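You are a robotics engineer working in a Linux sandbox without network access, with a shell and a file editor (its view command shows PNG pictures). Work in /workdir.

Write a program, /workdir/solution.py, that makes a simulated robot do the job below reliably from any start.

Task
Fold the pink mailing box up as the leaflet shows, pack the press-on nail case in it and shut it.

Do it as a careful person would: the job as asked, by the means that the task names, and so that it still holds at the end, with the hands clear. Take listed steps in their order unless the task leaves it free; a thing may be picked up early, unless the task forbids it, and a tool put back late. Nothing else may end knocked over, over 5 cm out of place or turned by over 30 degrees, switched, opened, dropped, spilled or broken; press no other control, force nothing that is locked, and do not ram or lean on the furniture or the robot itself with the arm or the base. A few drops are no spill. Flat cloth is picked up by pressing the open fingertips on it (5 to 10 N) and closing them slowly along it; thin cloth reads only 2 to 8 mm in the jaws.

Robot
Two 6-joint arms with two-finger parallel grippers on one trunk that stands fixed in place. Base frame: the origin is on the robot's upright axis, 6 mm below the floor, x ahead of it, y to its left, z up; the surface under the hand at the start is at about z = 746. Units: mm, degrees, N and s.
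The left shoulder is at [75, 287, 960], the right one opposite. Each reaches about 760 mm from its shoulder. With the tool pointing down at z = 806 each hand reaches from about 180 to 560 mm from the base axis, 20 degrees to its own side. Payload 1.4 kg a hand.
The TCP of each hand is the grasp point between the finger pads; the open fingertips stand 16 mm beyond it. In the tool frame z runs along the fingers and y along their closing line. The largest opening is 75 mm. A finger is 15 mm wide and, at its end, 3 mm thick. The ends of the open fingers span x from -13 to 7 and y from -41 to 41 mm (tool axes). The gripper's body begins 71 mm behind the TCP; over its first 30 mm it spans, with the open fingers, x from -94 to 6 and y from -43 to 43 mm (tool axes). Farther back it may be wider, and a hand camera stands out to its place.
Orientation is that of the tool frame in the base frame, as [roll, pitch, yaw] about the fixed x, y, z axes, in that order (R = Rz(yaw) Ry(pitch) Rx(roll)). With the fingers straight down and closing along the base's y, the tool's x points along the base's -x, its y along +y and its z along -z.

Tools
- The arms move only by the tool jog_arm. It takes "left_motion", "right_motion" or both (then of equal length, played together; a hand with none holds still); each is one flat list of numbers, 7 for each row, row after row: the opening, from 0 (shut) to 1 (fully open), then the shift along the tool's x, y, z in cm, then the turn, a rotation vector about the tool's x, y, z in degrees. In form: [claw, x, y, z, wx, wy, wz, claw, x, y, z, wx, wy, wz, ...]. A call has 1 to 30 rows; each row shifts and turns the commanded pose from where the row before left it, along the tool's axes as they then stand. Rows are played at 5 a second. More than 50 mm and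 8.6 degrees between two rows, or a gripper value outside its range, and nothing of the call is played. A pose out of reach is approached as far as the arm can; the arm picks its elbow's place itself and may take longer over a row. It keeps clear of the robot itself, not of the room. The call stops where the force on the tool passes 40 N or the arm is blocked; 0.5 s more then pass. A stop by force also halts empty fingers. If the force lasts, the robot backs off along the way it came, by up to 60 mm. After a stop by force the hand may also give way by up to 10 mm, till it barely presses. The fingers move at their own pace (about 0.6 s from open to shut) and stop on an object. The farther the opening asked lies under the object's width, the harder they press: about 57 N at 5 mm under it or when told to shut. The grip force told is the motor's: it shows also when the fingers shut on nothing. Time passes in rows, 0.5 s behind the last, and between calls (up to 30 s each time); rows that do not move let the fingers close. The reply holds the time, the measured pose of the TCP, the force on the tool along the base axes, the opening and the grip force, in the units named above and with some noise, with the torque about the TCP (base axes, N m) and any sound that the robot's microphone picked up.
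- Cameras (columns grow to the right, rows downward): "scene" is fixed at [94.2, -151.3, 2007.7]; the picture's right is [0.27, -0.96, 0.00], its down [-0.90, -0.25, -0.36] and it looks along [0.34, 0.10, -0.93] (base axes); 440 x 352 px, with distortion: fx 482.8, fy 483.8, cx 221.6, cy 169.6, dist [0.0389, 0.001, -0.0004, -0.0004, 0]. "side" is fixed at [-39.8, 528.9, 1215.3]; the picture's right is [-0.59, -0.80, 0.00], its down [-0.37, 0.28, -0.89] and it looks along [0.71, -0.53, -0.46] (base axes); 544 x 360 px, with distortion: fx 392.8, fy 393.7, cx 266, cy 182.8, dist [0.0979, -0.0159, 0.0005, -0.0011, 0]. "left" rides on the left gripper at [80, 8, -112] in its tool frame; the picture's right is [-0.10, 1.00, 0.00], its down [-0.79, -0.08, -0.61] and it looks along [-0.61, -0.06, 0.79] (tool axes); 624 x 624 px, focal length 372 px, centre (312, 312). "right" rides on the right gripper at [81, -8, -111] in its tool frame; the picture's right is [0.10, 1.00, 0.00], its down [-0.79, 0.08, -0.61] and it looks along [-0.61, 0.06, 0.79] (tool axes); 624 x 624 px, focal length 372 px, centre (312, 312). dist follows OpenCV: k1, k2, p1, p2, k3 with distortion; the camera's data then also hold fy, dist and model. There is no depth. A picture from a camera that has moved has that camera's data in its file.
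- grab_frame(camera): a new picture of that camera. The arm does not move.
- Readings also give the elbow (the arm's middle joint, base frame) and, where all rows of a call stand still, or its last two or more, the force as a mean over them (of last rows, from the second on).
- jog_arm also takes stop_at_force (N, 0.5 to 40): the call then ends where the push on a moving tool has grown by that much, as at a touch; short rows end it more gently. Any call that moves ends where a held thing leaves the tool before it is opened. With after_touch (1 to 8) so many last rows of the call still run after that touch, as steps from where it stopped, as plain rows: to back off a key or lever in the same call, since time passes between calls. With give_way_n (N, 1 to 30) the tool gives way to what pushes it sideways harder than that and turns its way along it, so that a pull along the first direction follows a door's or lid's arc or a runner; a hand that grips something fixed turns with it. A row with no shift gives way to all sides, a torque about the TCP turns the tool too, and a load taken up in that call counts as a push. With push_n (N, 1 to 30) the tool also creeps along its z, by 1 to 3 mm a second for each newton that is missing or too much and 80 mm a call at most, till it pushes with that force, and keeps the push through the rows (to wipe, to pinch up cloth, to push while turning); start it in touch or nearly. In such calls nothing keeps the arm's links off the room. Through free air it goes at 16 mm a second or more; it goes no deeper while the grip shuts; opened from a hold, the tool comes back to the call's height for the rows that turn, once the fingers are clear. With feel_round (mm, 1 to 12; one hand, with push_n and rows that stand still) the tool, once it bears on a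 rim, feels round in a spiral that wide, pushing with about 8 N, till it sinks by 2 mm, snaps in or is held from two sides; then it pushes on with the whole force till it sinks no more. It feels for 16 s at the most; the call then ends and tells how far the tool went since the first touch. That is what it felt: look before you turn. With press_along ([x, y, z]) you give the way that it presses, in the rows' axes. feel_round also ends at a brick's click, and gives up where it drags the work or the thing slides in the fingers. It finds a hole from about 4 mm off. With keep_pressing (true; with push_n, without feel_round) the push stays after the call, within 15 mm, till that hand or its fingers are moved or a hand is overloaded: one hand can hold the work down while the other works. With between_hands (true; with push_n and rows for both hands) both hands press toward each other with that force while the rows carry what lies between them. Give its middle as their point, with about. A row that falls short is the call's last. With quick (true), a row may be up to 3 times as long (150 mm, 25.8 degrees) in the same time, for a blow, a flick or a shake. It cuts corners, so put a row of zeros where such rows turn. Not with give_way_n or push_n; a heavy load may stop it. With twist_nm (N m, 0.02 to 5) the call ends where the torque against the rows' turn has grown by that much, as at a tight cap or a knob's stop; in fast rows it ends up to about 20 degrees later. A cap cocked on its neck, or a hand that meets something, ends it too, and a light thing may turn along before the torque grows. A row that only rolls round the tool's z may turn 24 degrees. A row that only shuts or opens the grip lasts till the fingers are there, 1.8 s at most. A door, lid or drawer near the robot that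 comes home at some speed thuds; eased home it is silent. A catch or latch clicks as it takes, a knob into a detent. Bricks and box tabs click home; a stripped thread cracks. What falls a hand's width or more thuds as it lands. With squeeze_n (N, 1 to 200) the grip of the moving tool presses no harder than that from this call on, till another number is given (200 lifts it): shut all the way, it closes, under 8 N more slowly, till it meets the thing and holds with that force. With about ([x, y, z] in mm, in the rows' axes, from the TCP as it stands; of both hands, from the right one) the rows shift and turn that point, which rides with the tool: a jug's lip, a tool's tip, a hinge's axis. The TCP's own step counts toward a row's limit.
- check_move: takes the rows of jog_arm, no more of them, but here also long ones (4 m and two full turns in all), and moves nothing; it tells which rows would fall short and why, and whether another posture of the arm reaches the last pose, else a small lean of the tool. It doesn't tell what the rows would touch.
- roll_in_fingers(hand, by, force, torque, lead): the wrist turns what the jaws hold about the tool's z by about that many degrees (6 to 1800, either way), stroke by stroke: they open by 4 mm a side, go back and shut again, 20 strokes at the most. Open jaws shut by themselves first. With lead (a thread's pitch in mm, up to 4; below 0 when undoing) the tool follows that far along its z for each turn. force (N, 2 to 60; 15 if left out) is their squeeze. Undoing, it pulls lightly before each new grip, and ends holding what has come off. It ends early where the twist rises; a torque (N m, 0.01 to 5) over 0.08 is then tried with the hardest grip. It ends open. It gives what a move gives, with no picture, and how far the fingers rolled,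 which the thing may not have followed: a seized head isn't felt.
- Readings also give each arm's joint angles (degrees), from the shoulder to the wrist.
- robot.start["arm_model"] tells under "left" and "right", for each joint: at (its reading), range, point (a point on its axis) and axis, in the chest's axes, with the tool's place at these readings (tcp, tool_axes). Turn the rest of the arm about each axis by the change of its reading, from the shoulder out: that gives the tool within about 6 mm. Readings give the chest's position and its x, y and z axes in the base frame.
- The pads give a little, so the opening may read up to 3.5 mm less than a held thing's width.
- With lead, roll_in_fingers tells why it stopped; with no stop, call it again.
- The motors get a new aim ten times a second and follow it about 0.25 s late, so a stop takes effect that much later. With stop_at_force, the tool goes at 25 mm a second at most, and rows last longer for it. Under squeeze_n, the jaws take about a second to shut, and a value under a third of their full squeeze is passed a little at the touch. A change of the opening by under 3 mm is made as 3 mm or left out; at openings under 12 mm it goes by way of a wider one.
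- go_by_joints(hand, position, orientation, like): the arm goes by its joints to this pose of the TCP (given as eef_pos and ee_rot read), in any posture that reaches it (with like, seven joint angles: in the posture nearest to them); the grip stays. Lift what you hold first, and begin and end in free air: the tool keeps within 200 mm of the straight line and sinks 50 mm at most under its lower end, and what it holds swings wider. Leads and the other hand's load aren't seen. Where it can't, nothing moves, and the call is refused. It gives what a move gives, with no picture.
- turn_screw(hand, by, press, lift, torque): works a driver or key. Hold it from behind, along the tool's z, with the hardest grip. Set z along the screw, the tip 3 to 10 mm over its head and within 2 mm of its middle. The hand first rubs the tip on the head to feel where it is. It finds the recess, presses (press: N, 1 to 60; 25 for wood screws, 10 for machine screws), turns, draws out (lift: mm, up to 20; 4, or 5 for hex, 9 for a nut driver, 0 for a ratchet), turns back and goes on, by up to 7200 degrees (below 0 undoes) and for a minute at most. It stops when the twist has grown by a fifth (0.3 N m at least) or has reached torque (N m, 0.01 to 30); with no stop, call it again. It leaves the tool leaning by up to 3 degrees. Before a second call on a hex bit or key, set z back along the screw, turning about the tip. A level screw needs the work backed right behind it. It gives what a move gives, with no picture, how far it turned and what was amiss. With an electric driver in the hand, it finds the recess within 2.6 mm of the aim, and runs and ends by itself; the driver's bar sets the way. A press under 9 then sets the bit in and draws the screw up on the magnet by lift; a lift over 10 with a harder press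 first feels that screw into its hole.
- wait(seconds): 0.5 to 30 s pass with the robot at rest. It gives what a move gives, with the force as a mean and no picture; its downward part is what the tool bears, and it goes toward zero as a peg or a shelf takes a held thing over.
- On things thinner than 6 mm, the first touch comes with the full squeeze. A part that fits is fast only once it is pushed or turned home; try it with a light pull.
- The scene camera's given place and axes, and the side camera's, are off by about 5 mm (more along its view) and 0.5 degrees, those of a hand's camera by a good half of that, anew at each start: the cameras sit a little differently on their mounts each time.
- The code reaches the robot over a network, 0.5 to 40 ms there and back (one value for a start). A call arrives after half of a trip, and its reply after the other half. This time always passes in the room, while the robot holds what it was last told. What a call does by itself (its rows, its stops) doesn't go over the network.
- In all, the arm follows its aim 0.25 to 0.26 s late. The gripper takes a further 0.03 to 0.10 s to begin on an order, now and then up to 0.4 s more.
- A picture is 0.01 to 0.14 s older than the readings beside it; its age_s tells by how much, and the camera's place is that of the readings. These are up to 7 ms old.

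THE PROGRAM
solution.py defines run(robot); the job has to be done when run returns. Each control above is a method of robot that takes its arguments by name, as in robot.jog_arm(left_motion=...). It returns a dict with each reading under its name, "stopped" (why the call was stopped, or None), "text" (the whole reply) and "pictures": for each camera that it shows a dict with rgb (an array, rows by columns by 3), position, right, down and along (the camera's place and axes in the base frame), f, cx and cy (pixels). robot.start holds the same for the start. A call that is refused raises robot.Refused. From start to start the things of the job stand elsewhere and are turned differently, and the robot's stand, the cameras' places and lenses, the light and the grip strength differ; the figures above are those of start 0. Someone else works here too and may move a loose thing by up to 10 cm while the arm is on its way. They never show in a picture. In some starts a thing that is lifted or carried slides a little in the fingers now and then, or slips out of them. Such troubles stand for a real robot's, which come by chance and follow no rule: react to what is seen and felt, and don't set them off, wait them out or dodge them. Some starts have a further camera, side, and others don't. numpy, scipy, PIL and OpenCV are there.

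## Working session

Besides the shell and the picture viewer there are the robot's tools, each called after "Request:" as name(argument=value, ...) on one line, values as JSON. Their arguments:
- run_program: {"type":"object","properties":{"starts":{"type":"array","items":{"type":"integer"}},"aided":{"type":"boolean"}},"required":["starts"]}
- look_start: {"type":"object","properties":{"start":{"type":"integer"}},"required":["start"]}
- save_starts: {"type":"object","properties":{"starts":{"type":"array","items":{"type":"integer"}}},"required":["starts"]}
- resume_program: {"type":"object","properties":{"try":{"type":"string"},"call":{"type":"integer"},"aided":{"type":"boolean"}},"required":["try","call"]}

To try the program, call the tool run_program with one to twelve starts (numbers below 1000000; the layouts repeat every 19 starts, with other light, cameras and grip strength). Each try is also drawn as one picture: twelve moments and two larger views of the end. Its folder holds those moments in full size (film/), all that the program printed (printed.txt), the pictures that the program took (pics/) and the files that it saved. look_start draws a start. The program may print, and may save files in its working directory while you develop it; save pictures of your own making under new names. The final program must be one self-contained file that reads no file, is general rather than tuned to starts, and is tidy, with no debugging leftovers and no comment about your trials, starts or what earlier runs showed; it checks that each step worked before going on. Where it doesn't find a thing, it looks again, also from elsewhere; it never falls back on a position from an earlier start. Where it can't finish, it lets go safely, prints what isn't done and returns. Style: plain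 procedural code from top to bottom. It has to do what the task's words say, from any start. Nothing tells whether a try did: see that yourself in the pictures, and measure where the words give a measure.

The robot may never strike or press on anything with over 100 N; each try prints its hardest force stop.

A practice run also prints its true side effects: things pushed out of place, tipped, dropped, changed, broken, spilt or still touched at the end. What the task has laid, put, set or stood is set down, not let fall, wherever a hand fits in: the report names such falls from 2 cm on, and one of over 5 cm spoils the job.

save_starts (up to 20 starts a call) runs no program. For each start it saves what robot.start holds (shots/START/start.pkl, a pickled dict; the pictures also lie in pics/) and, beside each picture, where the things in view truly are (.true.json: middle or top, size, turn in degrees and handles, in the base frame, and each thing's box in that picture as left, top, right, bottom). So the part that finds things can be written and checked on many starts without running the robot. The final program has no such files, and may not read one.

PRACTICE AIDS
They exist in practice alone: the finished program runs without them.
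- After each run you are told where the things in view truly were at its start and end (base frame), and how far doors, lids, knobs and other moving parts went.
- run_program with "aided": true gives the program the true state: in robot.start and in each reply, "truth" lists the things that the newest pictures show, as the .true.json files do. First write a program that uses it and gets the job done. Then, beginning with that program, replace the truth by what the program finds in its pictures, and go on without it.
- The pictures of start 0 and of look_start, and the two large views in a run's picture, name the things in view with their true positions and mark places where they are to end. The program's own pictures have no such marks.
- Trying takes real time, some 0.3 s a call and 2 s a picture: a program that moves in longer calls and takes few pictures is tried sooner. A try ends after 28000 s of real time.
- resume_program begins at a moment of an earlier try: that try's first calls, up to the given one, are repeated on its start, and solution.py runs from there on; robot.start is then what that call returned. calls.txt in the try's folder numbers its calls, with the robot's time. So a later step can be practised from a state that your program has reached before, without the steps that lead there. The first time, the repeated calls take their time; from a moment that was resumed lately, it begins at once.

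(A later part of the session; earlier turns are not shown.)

```bash
cd /workdir && ls && cat build.sh && cat src/a_base.py
```

```text
__pycache__
ak.py
bodyfit.py
build.sh
cal1.py
cal2.py
caps.pkl
col.py
colfit.py
colfit2.py
dev.py
ex.py
exp_ears.py
fing.py
fr.py
fr2.py
geo.py
kin.py
lg.py
lg2.py
lg3.py
lg4.py
lg5.py
lib.py
main.py
mont.py
oth.pkl
othfit.py
pics
pl2.py
plan.py
rect.py
runs
scan.py
shots
solution.py
src
start0
steps.py
t1.py
t2.py
t3.py
t4.py
t5.py
t6.py
tmp
top.py
trk.py
v.py
v2.py
cat /workdir/src/[a-z]_*.py > /workdir/main.py
"""Fold the pink mailing box, pack the press-on nail case in it and shut the lid.

Units are mm, degrees and N.  The box frame has its origin under the middle of the
box's base, x toward the right side, y toward the lid and z up.
"""
from types import SimpleNamespace

import cv2
import numpy as np
from scipy.spatial.transform import Rotation

S = SimpleNamespace()  # all that is known about the robot and the work
LEFT, RIGHT = HANDS = ('left', 'right')
OTHER = {LEFT: RIGHT, RIGHT: LEFT}


# ---------------------------------------------------------------- geometry

def vec(*values):
    return np.array(values, float)


def sin(a):
    return np.sin(np.radians(a))


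def cos(a):
    return np.cos(np.radians(a))


def atan2(y, x):
    return np.degrees(np.arctan2(y, x))


def wrap(a, period=360):
    return (a + period / 2) % period - period / 2


def norm(v):
    return np.linalg.norm(v, axis=-1)


def rx(a):
    return np.array([[1, 0, 0], [0, cos(a), -sin(a)], [0, sin(a), cos(a)]])


def ry(a):
    return np.array([[cos(a), 0, sin(a)], [0, 1, 0], [-sin(a), 0, cos(a)]])


def rz(a):
    return np.array([[cos(a), -sin(a), 0], [sin(a), cos(a), 0], [0, 0, 1]])


def rotation(turn):
    return Rotation.from_rotvec(np.radians(turn)).as_matrix()


def turn_of(R):
    return np.degrees(Rotation.from_matrix(R).as_rotvec())


def block(xs, ys, zs):
    return np.array([(x, y, z) for x in xs for y in ys for z in zs], float)


UP = vec(0, 0, 1)
ZERO = vec(0, 0, 0)
TIP = vec(0, 0, 16)  # between the fingertips, in the tool frame
DOWN = np.diag([-1., 1, -1])


def lean(out, a, fan=0, flip=1):
    """Tool closing along heading out, its body leant by a against out and by fan across it."""
    return rz(out) @ ry(-a) @ rx(fan) @ rz(90 * flip) @ DOWN


def stick(yaw, tilt=21):
    """Tool tilted toward its camera; at 21 degrees the tapered fingers stand upright."""
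    return rz(yaw) @ ry(tilt) @ rz(180) @ DOWN


# ---------------------------------------------------------------- the arms

SIDE = {LEFT: 1, RIGHT: -1}
LOW = vec(-148, -88, 2, -88, 2, -118)
HIGH = vec(173, 118, 175, 88, 178, 118)
PARKED = vec(0, 0, 95, 80, 90, 0)
STIFFNESS = vec(80, 80, 80, 10, 10, 10)  # N m a radian
STICTION = vec(.27, .85, .7, .55, .38, .42)  # degrees by which a joint trails its aim
FLANGE = np.array([[0, 0, 1], [0, 1, 0], [-1, 0, 0.]])
WRIST = vec(-44, 0, -166.3)
HAND_CORNERS = np.array([TIP, [90, 8, -125], [-90, 0, -80], [-45, 60, -90], [-45, -60, -90], WRIST])
TRUNK_X = 180  # no part of a hand may come nearer to the trunk


def chain(hand, q):
    """TCP, tool axes, and a point and an axis for each joint."""
    s = SIDE[hand]
    A = rz(-s * q[0])
    p1 = vec(60, 300 * s, 960)
    p2 = p1 + A @ [20, 0, 0]
    p3 = p2 + A @ ry(q[1]) @ [0, 0, 264]
    p4 = p3 + A @ ry(q[1] + q[2] - 90) @ [245, 0, 60]
    B = A @ ry(q[1] + q[2] + q[3] - 90)
    p5 = p4 + B @ [74, 0, 0]
    R = B @ rz(s * (q[4] - 90)) @ rx(-s * q[5]) @ FLANGE
    axes = [[0, 0, -s], A[:, 1], A[:, 1], A[:, 1], s * B[:, 2], -s * R[:, 2]]
    return p5 - R @ WRIST, R, np.array([p1, p2, p3, p4, p5, p5]), np.array(axes)


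def solve(hand, p, R):
    """Joint readings that truly bring the TCP to (p, R), and the margin (below 0: out of reach)."""
    s = SIDE[hand]
    error = S.x[ARM[hand]]
    W = p + R @ (WRIST - error[TOOL]) - error[MOUNT] - [60, 300 * s, 960]
    swing = atan2(W[..., 1], W[..., 0])
    M = R @ FLANGE.T
    c, n = cos(swing)[..., None], sin(swing)[..., None]
    M0, M1 = c * M[..., 0, :] + n * M[..., 1, :], c * M[..., 1, :] - n * M[..., 0, :]
    pitch = atan2(-M[..., 2, 0], M0[..., 0])
    yaw = np.degrees(np.arcsin(np.clip(M1[..., 0], -1, 1)))
    roll = atan2(-M1[..., 2], M1[..., 1])
    r, z = np.hypot(W[..., 0], W[..., 1]) - 20 - 74 * cos(pitch), W[..., 2] + 74 * sin(pitch)
    span, upper, fore = np.hypot(r, z), 264, 252.24
    elbow = np.degrees(np.arccos(np.clip((span ** 2 - upper ** 2 - fore ** 2) / (2 * upper * fore), -1, 1)))
    lift = atan2(r, z) - atan2(fore * sin(elbow), upper + fore * cos(elbow))
    q = np.stack([-s * swing, lift, elbow + 13.76, pitch - lift - elbow + 76.24, s * yaw + 90, -s * roll], -1)
    q = q - error[OFFSET] - sag(q) @ error[SAG]
    trunk = p[..., 0] + (R[..., 0, :] @ HAND_CORNERS.T).min(-1) - TRUNK_X
    return q, np.minimum(np.minimum(q - LOW, HIGH - q).min(-1), np.minimum((upper + fore - span) / 2, trunk / 3))


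def sag(q):
    """How far the hand's weight bends each of the three pitching joints, up to a factor each."""
    wrist = 130 * sin(q[..., 1] + q[..., 2] + q[..., 3])
    elbow = wrist + 252 * sin(q[..., 1] + q[..., 2] - 13.76)
    levers = np.stack([(elbow + 264 * sin(q[..., 1])) / 300, elbow / 300, wrist / 100], -1)
    return np.eye(6, 3, -1) * levers[..., None, :]


def balls(hand, q, opening):
    """Middles and radii of balls that stand for the hand, its camera, the wrist and the forearm."""
    p, R, (_, _, elbow, bend, wrist, _), axes = chain(hand, q)
    on_hand = [(-44, 0, -95, 28), (*WRIST, 34), (92, 0, -128, 24), (45, 0, -125, 10)]
    for y in (1, -1):
        on_hand += [(0, y * opening / 2, 8, 6), (-18, y * (opening / 2 + 4), -25, 10),
                    (-5, y * 48, -68, 8), (-48, y * 48, -62, 8), (-88, y * 48, -68, 12)]
    on_hand, out = np.array(on_hand), 70 * SIDE[hand] * axes[4]
    on_arm = [wrist + out, (wrist + bend) / 2 + out, bend, (2 * bend + elbow) / 3]
    return np.r_[p + on_hand[:, :3] @ R.T, on_arm], np.r_[on_hand[:, 3], 34, 30, 51, 35]


def clearance(a, b):
    return (norm(a[0][:, None] - b[0]) - a[1][:, None] - b[1]).min()


def true_pose(hand, q):
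    error = S.x[ARM[hand]]
    p, R = chain(hand, q + error[OFFSET] + sag(q) @ error[SAG])[:2]
    return p + R @ error[TOOL] + error[MOUNT], R


def read_pose(hand):
    R = Rotation.from_euler('xyz', S.reply[hand + '_ee_rot'], degrees=True).as_matrix()
    return vec(*S.reply[hand + '_eef_pos']), R


def joints(hand):
    return np.delete(vec(*S.reply[hand + '_joint angles']), 2)


def width(hand):
    return S.reply[hand + '_gripper_width']


# ---------------------------------------------------------------- the estimate
# One Kalman filter (S.x, S.cov) holds the errors of both arms and the pose of the box.

OFFSET, MOUNT, TOOL, CAMERA, SAG = slice(0, 6), slice(6, 9), slice(9, 12), slice(12, 15), slice(15, 18)
ARM = {LEFT: slice(0, 18), RIGHT: slice(18, 36)}
BOX = slice(36, 40)  # x, y, z, yaw
ARM_MEAN = np.r_[np.zeros(15), .5, .3, .8]
ARM_SPREAD = np.r_[1, 1, 1, 2.2, 2.5, 2.5, [4.5] * 3, [2] * 3, [.35] * 3, [.3] * 3]


def box():
    return S.x[BOX][:3].copy(), rz(S.x[BOX][3])


def loosen(mm, deg):
    """The box may have slid by about this much."""
    S.cov[BOX, BOX] += np.diag(vec(mm, mm, 0, deg) ** 2)


def apparent_motion(hand):
    """How the box seems to shift and turn in a hand's camera: per entry of S.x, and by chance."""
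    q = joints(hand)
    p, R, points, axes = chain(hand, q)
    o = box()[0]

    def about(axes, points):
        return np.r_[np.radians(np.cross(axes, o - points)).T, axes.T]

    by_joints, by_camera, by_shift = about(axes, points), about(R.T, p + R @ TIP), np.eye(6, 3)
    G = np.zeros((6, len(S.x)))
    G[:, ARM[hand]] = -np.c_[by_joints, by_shift, by_shift @ R, by_camera, by_joints @ sag(q)]
    G[:, BOX] = np.eye(6)[:, [0, 1, 2, 5]]
    chance = np.c_[.8 * by_shift, .25 * by_camera]
    return G, chance @ chance.T
```

```bash
cd /workdir && cat src/b_see.py && cat src/c_move.py
```

```text
# ---------------------------------------------------------------- the card

def mirrored(outline):
    return [(-x, y) for x, y in outline[::-1]]


def whole(half):
    return half + mirrored(half)


CARD = 3.0  # thickness
# name: parent, a point on the crease, the crease's axis, outline in the flat blank
PANELS = {
    'base': (None, None, None, whole([(86.5, -69), (86.5, 69)])),
    'front': ('base', (0, -69), (-1, 0), whole([(87.5, -112), (87.5, -69)])),
    'top': ('front', (0, -112), (-1, 0), whole([(84, -119), (84, -112)])),
    'inner': ('top', (0, -119), (-1, 0),
              whole([(29, -160), (31, -163), (64, -163), (66, -160), (81, -160), (83, -119)])),
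    'back': ('base', (0, 69), (1, 0), whole([(86.5, 69), (86.5, 112)])),
    'lid': ('back', (0, 112), (1, 0), whole([(82.5, 112), (82.5, 240)])),
    'flap': ('lid', (0, 240), (1, 0), whole([(76.5, 240), (65.5, 275)])),
}
for sign, end, shape in ((1, 'R', list), (-1, 'L', mirrored)):
    PANELS['side' + end] = ('base', (sign * 86.5, 0), (0, -sign),
                            shape([(86.5, -65.7), (129.2, -65.7), (129.2, 65.7), (86.5, 65.7)]))
    PANELS['fear' + end] = ('side' + end, (0, -65.7), (-1, 0),
                            shape([(89, -65.7), (89, -122), (117, -122), (127, -101.5), (127, -65.7)]))
    PANELS['bear' + end] = ('side' + end, (0, 65.7), (1, 0),
                            shape([(89, 65.7), (127, 65.7), (127, 97), (117, 116.3), (89, 116.3)]))
    PANELS['wing' + end] = ('lid', (sign * 82, 0), (0, -sign),
                            shape([(82.5, 118), (90.5, 120), (98, 126.3), (106, 136.5), (116.3, 155.5),
                                   (116.3, 219.7), (82.5, 233.3)]))
NAMES = list(PANELS)
SLOT = [(30, -64.2), (30, -60.5), (64.6, -60.5), (64.6, -64.2)]


def cut_edges():
    """Panel and end points of every edge that is not a crease."""
    edges = []
    for name, outline in [(n, PANELS[n][3]) for n in NAMES] + [('base', SLOT), ('base', mirrored(SLOT))]:
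        creases = [(p, axis) for n, (parent, p, axis, _) in PANELS.items() if parent and name in (n, parent)]
        for ends in np.array(list(zip(outline, outline[1:] + outline[:1])), float):
            if not any(np.abs((ends - p) @ axis[::-1]).max() < 1 for p, axis in creases):
                edges.append((NAMES.index(name), *ends))
    return edges


def edge_samples():
    """Rows of panel, x, y and outward normal, every 3 mm along the cut edges."""
    rows = []
    for k, a, b in EDGES:
        count = max(1, int(norm(b - a) / 3))
        along = (b - a) / norm(b - a)
        rows += [(k, *(a + (b - a) * (i + .5) / count), along[1], -along[0]) for i in range(count)]
    return np.array(rows)


EDGES = cut_edges()
SAMPLES = edge_samples()


def frames(angles, o=ZERO, B=np.eye(3)):
    """Rotations and shifts that take each panel from the flat blank to where it stands."""
    Rs, ts = [B], [o]
    for name in NAMES[1:]:
        parent, p, axis, _ = PANELS[name]
        k, p = NAMES.index(parent), vec(*p, CARD / 2)
        Q = rx(axis[0] * angles[name]) if axis[0] else ry(axis[1] * angles[name])
        ts.append(ts[k] + Rs[k] @ (p - Q @ p))
        Rs.append(Rs[k] @ Q)
    return np.array(Rs), np.array(ts)


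def place(F, k, points):
    return (F[0][k] @ points[..., None])[..., 0] + F[1][k]


def on_panel(name, point, **angles):
    """Where a point of the flat blank now is in the box frame, or would be at these angles."""
    return place(frames({**S.angle, **angles}), NAMES.index(name), vec(*point))


# ---------------------------------------------------------------- cameras

def project(cam, P):
    d = P - cam['position']
    z = np.maximum(d @ cam['along'], 1)
    x, y = d @ cam['right'] / z, d @ cam['down'] / z
    stretch = distortion(cam, x * x + y * y)
    return np.stack([x * stretch * cam['f'] + cam['cx'], y * stretch * cam.get('fy', cam['f']) + cam['cy']], -1)


def distortion(cam, r2):
    return 1 + cam['dist'][0] * r2 + cam['dist'][1] * r2 * r2 if 'dist' in cam else 1


def sample(image, uv):
    uv = (uv - .5).astype(np.float32)
    return cv2.remap(image, uv[..., 0], uv[..., 1], cv2.INTER_LINEAR, borderMode=cv2.BORDER_REPLICATE)


def log_colours(cam):
    return np.log(cv2.GaussianBlur(cam['rgb'].astype(np.float32), (0, 0), .7) + 12)


def pinkness(cam):
    """High on the card, about zero on wood and greys, and blind to shade."""
    return log_colours(cam) @ np.float32([1, -2.3, 1.3])


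def camera_shift(cam, p, R, opening):
    """How far a hand's camera sits from its given place, from the outline of the fingertips."""
    light = log_colours(cam).mean(-1)
    slopes, offsets = [], []
    for s in (1, -1):
        corners = ((6, 5.2, 0), (6, 2.5, 16), (6, 0, 16), (-6, 0, 16), (-24, 0, -3.6))
        corners = p + np.array([(x, s * (opening / 2 + .7 + t), z) for x, t, z in corners]) @ R.T
        U = project(cam, corners)
        uv, across = [], []
        for a, b, count in zip(U, U[1:], (10, 6, 12, 10)):
            uv += [a + (b - a) * (i + .5) / count for i in range(count)]
            across += [(b - a)[::-1] * [1, -1] / norm(b - a)] * count
        uv, across = np.array(uv), np.array(across) * np.sign(-across[12][1])
        best = np.zeros(2)
        for span, step, gap, contrast in ((28, 1, 2, .6), (1.5, .125, 1, 2)):
            steps = np.arange(-span, span + .01, step)
            tries = best + np.stack(np.meshgrid(steps, steps), -1).reshape(-1, 1, 2)
            edge = sample(light, uv + tries + gap * across) - sample(light, uv + tries - gap * across)
            score = np.tanh(edge / contrast).mean(1)
            if gap > 1 and score.max() < .6:
                return None
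            best = tries[score.argmax(), 0]
        slopes += list((project(cam, corners[1] - R.T) - project(cam, corners[1])).T)
        offsets += list(best)
    shift = np.linalg.lstsq(np.array(slopes), np.array(offsets), rcond=None)[0]
    return shift if np.abs(np.array(slopes) @ shift - offsets).max() < 1.5 else None


def picture(name):
    """A new picture; a hand's camera is put where it truly is."""
    shot = S.robot.grab_frame(camera=name)['pictures'][name]
    cam = {key: np.array(value) if isinstance(value, (list, tuple)) else value for key, value in shot.items()}
    if name in HANDS:
        p, R = read_pose(name)
        shifts = S.shifts[name]
        if width(name) > 40 and len(shifts) < 5:
            shift = camera_shift(cam, p, R, width(name))
            if shift is not None:
                shifts.append(shift)
        local = R.T @ (cam['position'] - p) + (np.median(shifts, 0) if shifts else 0)
        p, Q = true_pose(name, joints(name))
        mount = Q @ rotation(S.x[ARM[name]][CAMERA])
        cam['position'] = p + Q @ TIP + mount @ (local - TIP)
        for key in ('right', 'down', 'along'):
            cam[key] = mount @ R.T @ cam[key]
    return cam


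def hand_hulls(hand):
    """Convex pieces of a hand, in the base frame."""
    rings = (((-6, 6), 2.5, 16), ((-28, 6), 7, -8), ((-65, 6), 23, -46), ((-94, 7), 24, -52), ((-94, 7), 24, -71))
    hulls = [block((-94, 8), (-45, 45), (-66, -95)), block((-80, -8), (-36, 36), (-95, -200))]
    for s in (1, -1):
        finger = [block(xs, s * (width(hand) / 2 + vec(0, thick)), [z]) for xs, thick, z in rings]
        hulls += [np.r_[a, b] for a, b in zip(finger, finger[1:])]
    p, R = true_pose(hand, joints(hand))
    return [p + hull @ R.T for hull in hulls]


def covered(cam, hulls, grow):
    mask = np.zeros(cam['rgb'].shape[:2], np.uint8)
    for hull in hulls:
        hull = hull[(hull - cam['position']) @ cam['along'] > 5]
        if len(hull) > 2:
            cv2.fillConvexPoly(mask, cv2.convexHull(project(cam, hull).clip(-3000, 3000).astype(np.int32)), 1)
    return cv2.dilate(mask, np.ones((2 * grow + 1,) * 2, np.uint8)).astype(np.float32)


def render(cam, F):
    """Where the camera should see pink: the panels' faces, but not their cut edges or the slots."""
    eye, (rows, cols) = cam['position'], cam['rgb'].shape[:2]
    faces = [(0, np.c_[slot, [CARD + .2] * 4], 0) for slot in (SLOT, mirrored(SLOT))]
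    for k, name in enumerate(NAMES):
        outline = PANELS[name][3]
        near = CARD * (F[0][k][:, 2] @ (eye - F[1][k]) > CARD / 2)
        faces.append((k, np.c_[outline, [near] * len(outline)], 1))
    for k, a, b in EDGES:
        if ((F[0][k].T @ (eye - F[1][k]))[:2] - a) @ [b[1] - a[1], a[0] - b[0]] > 0:
            faces.append((k, np.c_[[a, b, b, a], [0, 0, CARD, CARD]], 0))
    pink, nearness = np.zeros((rows, cols), np.float32), np.zeros((rows, cols), np.float32)
    for k, corners, colour in faces:
        P = place(F, k, corners)
        normal = np.cross(P[1] - P[0], P[2] - P[0])
        plane = np.array([cam['right'], cam['down'], cam['along']]) @ normal / (normal @ (P[0] - eye) + 1e-9)
        depth, kept = (P - eye) @ cam['along'] - 20, []
        for i in range(len(P)):
            if depth[i - 1] * depth[i] < 0:
                kept.append(P[i] + (P[i - 1] - P[i]) * depth[i] / (depth[i] - depth[i - 1]))
            if depth[i] > 0:
                kept.append(P[i])
        if len(kept) < 3:
            continue
        inside = np.zeros((rows, cols), np.uint8)
        cv2.fillPoly(inside, [np.rint((project(cam, np.array(kept)) - .5) * 8).astype(np.int32)], 1, shift=3)
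        x, y, w, h = cv2.boundingRect(inside)
        v, u = np.ogrid[y:y + h, x:x + w]
        here = plane[0] * (u - cam['cx']) / cam['f'] + plane[1] * (v - cam['cy']) / cam['f'] + plane[2]
        here = here.clip(1 / (depth.max() + 20), 1 / (max(depth.min(), 0) + 20))
        shows = (inside[y:y + h, x:x + w] > 0) & (here > nearness[y:y + h, x:x + w])
        pink[y:y + h, x:x + w][shows] = colour
        nearness[y:y + h, x:x + w][shows] = here[shows]
    return pink


def expected_edges(cam, F, hidden):
    """Points where pink should end in the picture: panel, place on it, pixel, and the way out of the pink."""
    k, out = SAMPLES[:, 0].astype(int), np.c_[SAMPLES[:, 3:5], np.zeros(len(SAMPLES))]
    eye = ((cam['position'] - F[1])[:, None] @ F[0])[k, 0]
    near = np.c_[SAMPLES[:, 1:3], CARD * (eye[:, 2] > CARD / 2)]
    far = near * [1, 1, -1] + CARD * UP
    cut_shows = ((eye - near) * out).sum(1) > 0
    out = out + (far - near) * cut_shows[:, None]
    k, points, out = np.r_[k, k[cut_shows]], np.r_[near, far[cut_shows]], np.r_[out, -out[cut_shows]]
    uv = project(cam, place(F, k, points))
    across = (project(cam, place(F, k, points + np.cross(UP, out))) - uv)[:, ::-1] * [1, -1]
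    across *= (np.sign((across * (project(cam, place(F, k, points + out)) - uv)).sum(1)) / (norm(across) + 1e-9))[:, None]
    both = uv[:, None] + vec(-3, 3)[:, None] * across[:, None]
    pink = sample(render(cam, F), both)
    keep = ((pink[:, 0] > .7) & (pink[:, 1] < .3) & (sample(hidden, both).max(1) == 0)
            & (uv > 5).all(1) & (uv < vec(*hidden.shape[::-1]) - 5).all(1))
    return k[keep], points[keep], uv[keep], across[keep]


def fit_outline(cam, hidden, angles, free, prior):
    """Shift, turn and change of the free creases that best lay the card's outline on the picture."""
    pink, (o, B), weight = pinkness(cam), box(), np.linalg.inv(prior)
    random = np.random.default_rng(0)

    def pose(x):
        moved = {name: angles[name] + change for name, change in zip(free, x[6:])}
        return frames({**angles, **moved}, o + x[:3], rotation(x[3:6]) @ B)

    x = np.zeros(len(prior))
    for reach in (70, 25, 8, 4, 3):  # pixels searched on either side of each point
        k, points, uv, across = expected_edges(cam, pose(x), hidden)
        if len(k) < 12:
            return None
        steps = np.arange(-reach - 1, reach + 2.)
        lines = uv[:, None] + np.arange(-reach - 3, reach + 4.)[:, None] * across[:, None]
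        p = sample(pink, lines)
        drop = (p[:, :-4] + p[:, 1:-3] - p[:, 3:-1] - p[:, 4:]) / 2 * (sample(hidden, lines)[:, 2:-2] == 0)
        J = np.array([((project(cam, place(pose(x + .01 * e), k, points)) - uv) * across).sum(1) / .01
                      for e in np.eye(len(x))]).T
        each = np.arange(len(k))
        if reach > 10:  # a random search that narrows down
            strength = np.clip((drop - .04) / .12, 0, 1).astype(np.float32)
            tries = random.multivariate_normal(0 * x, prior * (reach / 70) ** 2, 3000)
            for blur in (6, 4, 3, 2, 1.5):
                field = cv2.dilate(strength, np.ones((1, 2 * int(blur / 2) + 1), np.uint8))
                field = cv2.GaussianBlur(field, (0, 1), blur / 2, sigmaY=.01)
                field[:, [0, -1]] = 0
                score = field[each, (np.rint(tries @ J.T).astype(int) + reach + 1).clip(0, 2 * reach + 2)].sum(1)
                best = tries[np.argsort(1.5 * ((x + tries) @ weight * (x + tries)).sum(1) - score)[:40]]
                spread = np.linalg.inv(J.T @ J * len(x) / len(J) / blur ** 2 + 4 * weight)
                tries = np.r_[best, np.repeat(best, 35, 0) + random.multivariate_normal(0 * x, spread, 1400)]
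            x = x + best[0]
            continue
        i = (np.minimum(drop, .3) * (1 - .5 * (steps / reach) ** 2) + .05 * drop)[:, 1:-1].argmax(1) + 1
        before, peak, after = drop[each, i - 1], drop[each, i], drop[each, i + 1]
        found = steps[i] + np.clip(.5 * (before - after) / np.minimum(before - 2 * peak + after, -1e-6), -.5, .5)
        trust, change = np.clip((peak - .04) / .1, 0, 1), 0 * x
        for scale in reach / vec(2, 3, 4, 5):
            w = .2 * trust / (1 + ((J @ change - found) / max(scale, .8)) ** 2) ** 2 / max(1, reach / 4) ** 2
            cov = np.linalg.inv(J.T @ (J * w[:, None]) + weight)
            change = cov @ (J.T @ (w * found) - weight @ x)
        x = x + change
    good = (np.abs(J @ change - found) < 2) & (trust > .3)
    return SimpleNamespace(x=x, cov=cov, share=good.mean(), count=good.sum(),
                           score=good.sum() - .5 * (~good).sum() - x[:6] @ weight[:6, :6] @ x[:6],
                           angles={name: angles[name] + change for name, change in zip(free, x[6:])})


def look(hand, guesses=({},)):
    """Update the estimate from a hand's camera.  Each guess names creases that may have moved."""
    cam = picture(hand)
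    hidden = covered(cam, hand_hulls(LEFT) + hand_hulls(RIGHT) + S.cargo, 5)
    G, chance = apparent_motion(hand)
    free = [name for name in NAMES[1:] if name in guesses[0] or abs(S.angle[name]) > 5]
    prior = np.diag([0.] * 6 + [8 ** 2 if name in guesses[0] else 2.5 ** 2 for name in free])
    for slide in (0, 15):
        loosen(slide, slide / 3)
        prior[:6, :6] = seen = G @ S.cov @ G.T + chance
        fits = [fit_outline(cam, hidden, {**S.angle, **guess}, free, prior) for guess in guesses]
        fit = max(filter(None, fits), key=lambda f: f.score, default=None)
        if fit and fit.share > .68:
            break
    S.dev.looked(hand, cam, hidden, fit)  #dev
    if fit is None or fit.share < .5 or fit.count < 30:
        return False
    gain = S.cov @ G.T @ np.linalg.inv(seen)
    S.x = S.x + gain @ fit.x[:6]
    S.cov = S.cov - gain @ (seen - fit.cov[:6, :6]) @ gain.T
    S.cov[ARM[hand], ARM[hand]] += np.diag((.02 * ARM_SPREAD) ** 2)
    S.angle.update(fit.angles)
    return True


# ---------------------------------------------------------------- moving
# Moves are queued as joint positions.  S.q is where the joints are meant to come to rest; the aim
# that is sent lies beyond it, by the joints' stiction and by their give under the wanted force.

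def reset_aim(hand):
    """Make the arm's aim its present pose, so that the next rows start from a known one."""
    S.aim[hand], S.q[hand] = read_pose(hand), joints(hand)
    S.heading[hand], S.force[hand] = np.zeros(6), ZERO
    try:
        S.reply = S.robot.go_by_joints(hand=hand, position=S.reply[hand + '_eef_pos'],
                                       orientation=S.reply[hand + '_ee_rot'], like=S.reply[hand + '_joint angles'])
    except S.robot.Refused:
        pass


def between(a, b, point, count):
    """Poses from a to b along which a point of the tool goes straight."""
    start, end, turn = a[0] + a[1] @ point, b[0] + b[1] @ point, turn_of(a[1].T @ b[1])
    turned = [(t, a[1] @ rotation(turn * t)) for t in np.arange(1, count + 1) / count]
    return [(start + (end - start) * t - R @ point, R) for t, R in turned]


def rows_needed(a, b, point, mm, deg):
    return int(max(norm(b[0] - a[0] + (b[1] - a[1]) @ point) / mm, norm(turn_of(a[1].T @ b[1])) / deg)) + 1


def play(hand, squeeze=None):
    """Send the queued rows.  False if the arm was stopped or fell short."""
    rows, (queued, S.queue) = [], (S.queue, [])
    for q, opening in queued:
        pose = chain(hand, q)[:2]
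        for p, R in between(S.aim[hand], pose, ZERO, rows_needed(S.aim[hand], pose, ZERO, 48, 8.3)):
            p0, R0 = S.aim[hand]
            rows.append([np.clip(opening / 75, 0, 1), *(R0.T @ (p - p0) / 10), *turn_of(R0.T @ R)])
            S.aim[hand] = p, R
    options = {'squeeze_n': squeeze} if squeeze else {}
    for i in range(0, len(rows), 30):
        S.reply = S.robot.jog_arm(**{hand + '_motion': np.ravel(rows[i:i + 30]).tolist()}, **options)
        if S.reply['stopped'] or any('out of reach' in key for key in S.reply):
            print('  !', S.robot.n, hand, (S.reply['stopped'] or '')[:90], [S.reply[k] for k in S.reply if 'out of reach' in k])  #dev
            reset_aim(hand)
            return False
    return True


def queue(hand, q, force=ZERO, point=TIP):
    p, R, points, axes = chain(hand, q)
    S.heading[hand] = np.clip(S.heading[hand] + (q - S.q[hand]) / .15, -1, 1)
    S.q[hand], S.force[hand] = q, force
    give = np.degrees(np.cross(axes, (p + R @ point - points) / 1000) @ force / STIFFNESS)
    S.queue.append((q + STICTION * S.heading[hand] + give, S.opening[hand]))


def path(hand, p=None, R=None, opening=None, force=ZERO, point=TIP, mm=30, deg=7, rows=None, wait=0):
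    """Queue a straight move of a point of the tool; p, R and force are in the box frame."""
    (o, B), start = box(), true_pose(hand, S.q[hand])
    R = start[1] if R is None else B @ R
    end = (start[0] + start[1] @ point if p is None else o + B @ p) - R @ point, R
    if opening is not None:
        S.opening[hand] = opening
    poses = between(start, end, point, rows or rows_needed(start, end, point, mm, deg))
    before, after = S.force[hand], B @ force
    for i, pose in enumerate(poses + poses[-1:] * wait):
        q = solve(hand, *pose)[0].clip(LOW, HIGH)
        if solve(hand, *pose)[1] < 0 and i == len(poses) - 1: print('  unreachable', S.robot.n, hand[0], '%.0f' % solve(hand, *pose)[1])  #dev
        queue(hand, q, before + (after - before) * min(1, (i + 1) / len(poses)), point)


def go(hand, *args, squeeze=None, **options):
    path(hand, *args, **options)
    return play(hand, squeeze)


def at(hand, point=TIP):
    """Where a point of the tool is now, in the box frame."""
    (o, B), (p, R) = box(), true_pose(hand, joints(hand))
    return B.T @ (p + R @ point - o)


def swing(hand, q):
    for step in np.linspace(S.q[hand], q, int(np.abs(q - S.q[hand]).max() / 6) + 2)[1:]:
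        queue(hand, step)


def column(hand, q):
    """Joint positions from q straight up to the travelling height."""
    steps = [q]
    while len(steps) < 14:
        p, R = true_pose(hand, steps[-1])
        if (p + R @ TIP - box()[0])[2] > S.height:
            break
        q, margin = solve(hand, p + 25 * UP, R)
        steps.append(q if margin > 2 else steps[-1] - [0, 4, 0, 0, 0, 0])
    return steps


def travel(hand, p, R, opening, point=TIP):
    """Go over the top to a pose in the box frame."""
    o, B = box()
    for q in column(hand, S.q[hand])[1:]:
        queue(hand, q)
    S.opening[hand] = opening
    for q in column(hand, solve(hand, o + B @ (p - R @ point), B @ R)[0].clip(LOW, HIGH))[::-1]:
        swing(hand, q)
    return play(hand, 30)


def park(hand):
    if np.abs(S.q[hand] - PARKED).max() > 1:
        for q in column(hand, S.q[hand])[1:]:
            queue(hand, q)
        swing(hand, PARKED)
        play(hand)


def rate(ways, o, B):
    """How well each way (hand, choice, cost, fingertip poses) is reached with the box at (o, B)."""
    scores = []
    for hand, _, cost, poses in ways:
        P, Rs = np.array([p - R @ TIP for p, R in poses]), np.array([R for _, R in poses])
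        margin = solve(hand, o[..., None, :] + P @ np.swapaxes(B, -1, -2), B[..., None, :, :] @ Rs)[1].min(-1)
        scores.append(np.minimum(margin, 12) + margin / 20 - cost)
    return np.array(scores)


def best_way(ways):
    scores = rate(ways, *box())
    if scores.max() < 7: print('  low score %.0f' % scores.max())  #dev
    return ways[scores.argmax()][:2]
```

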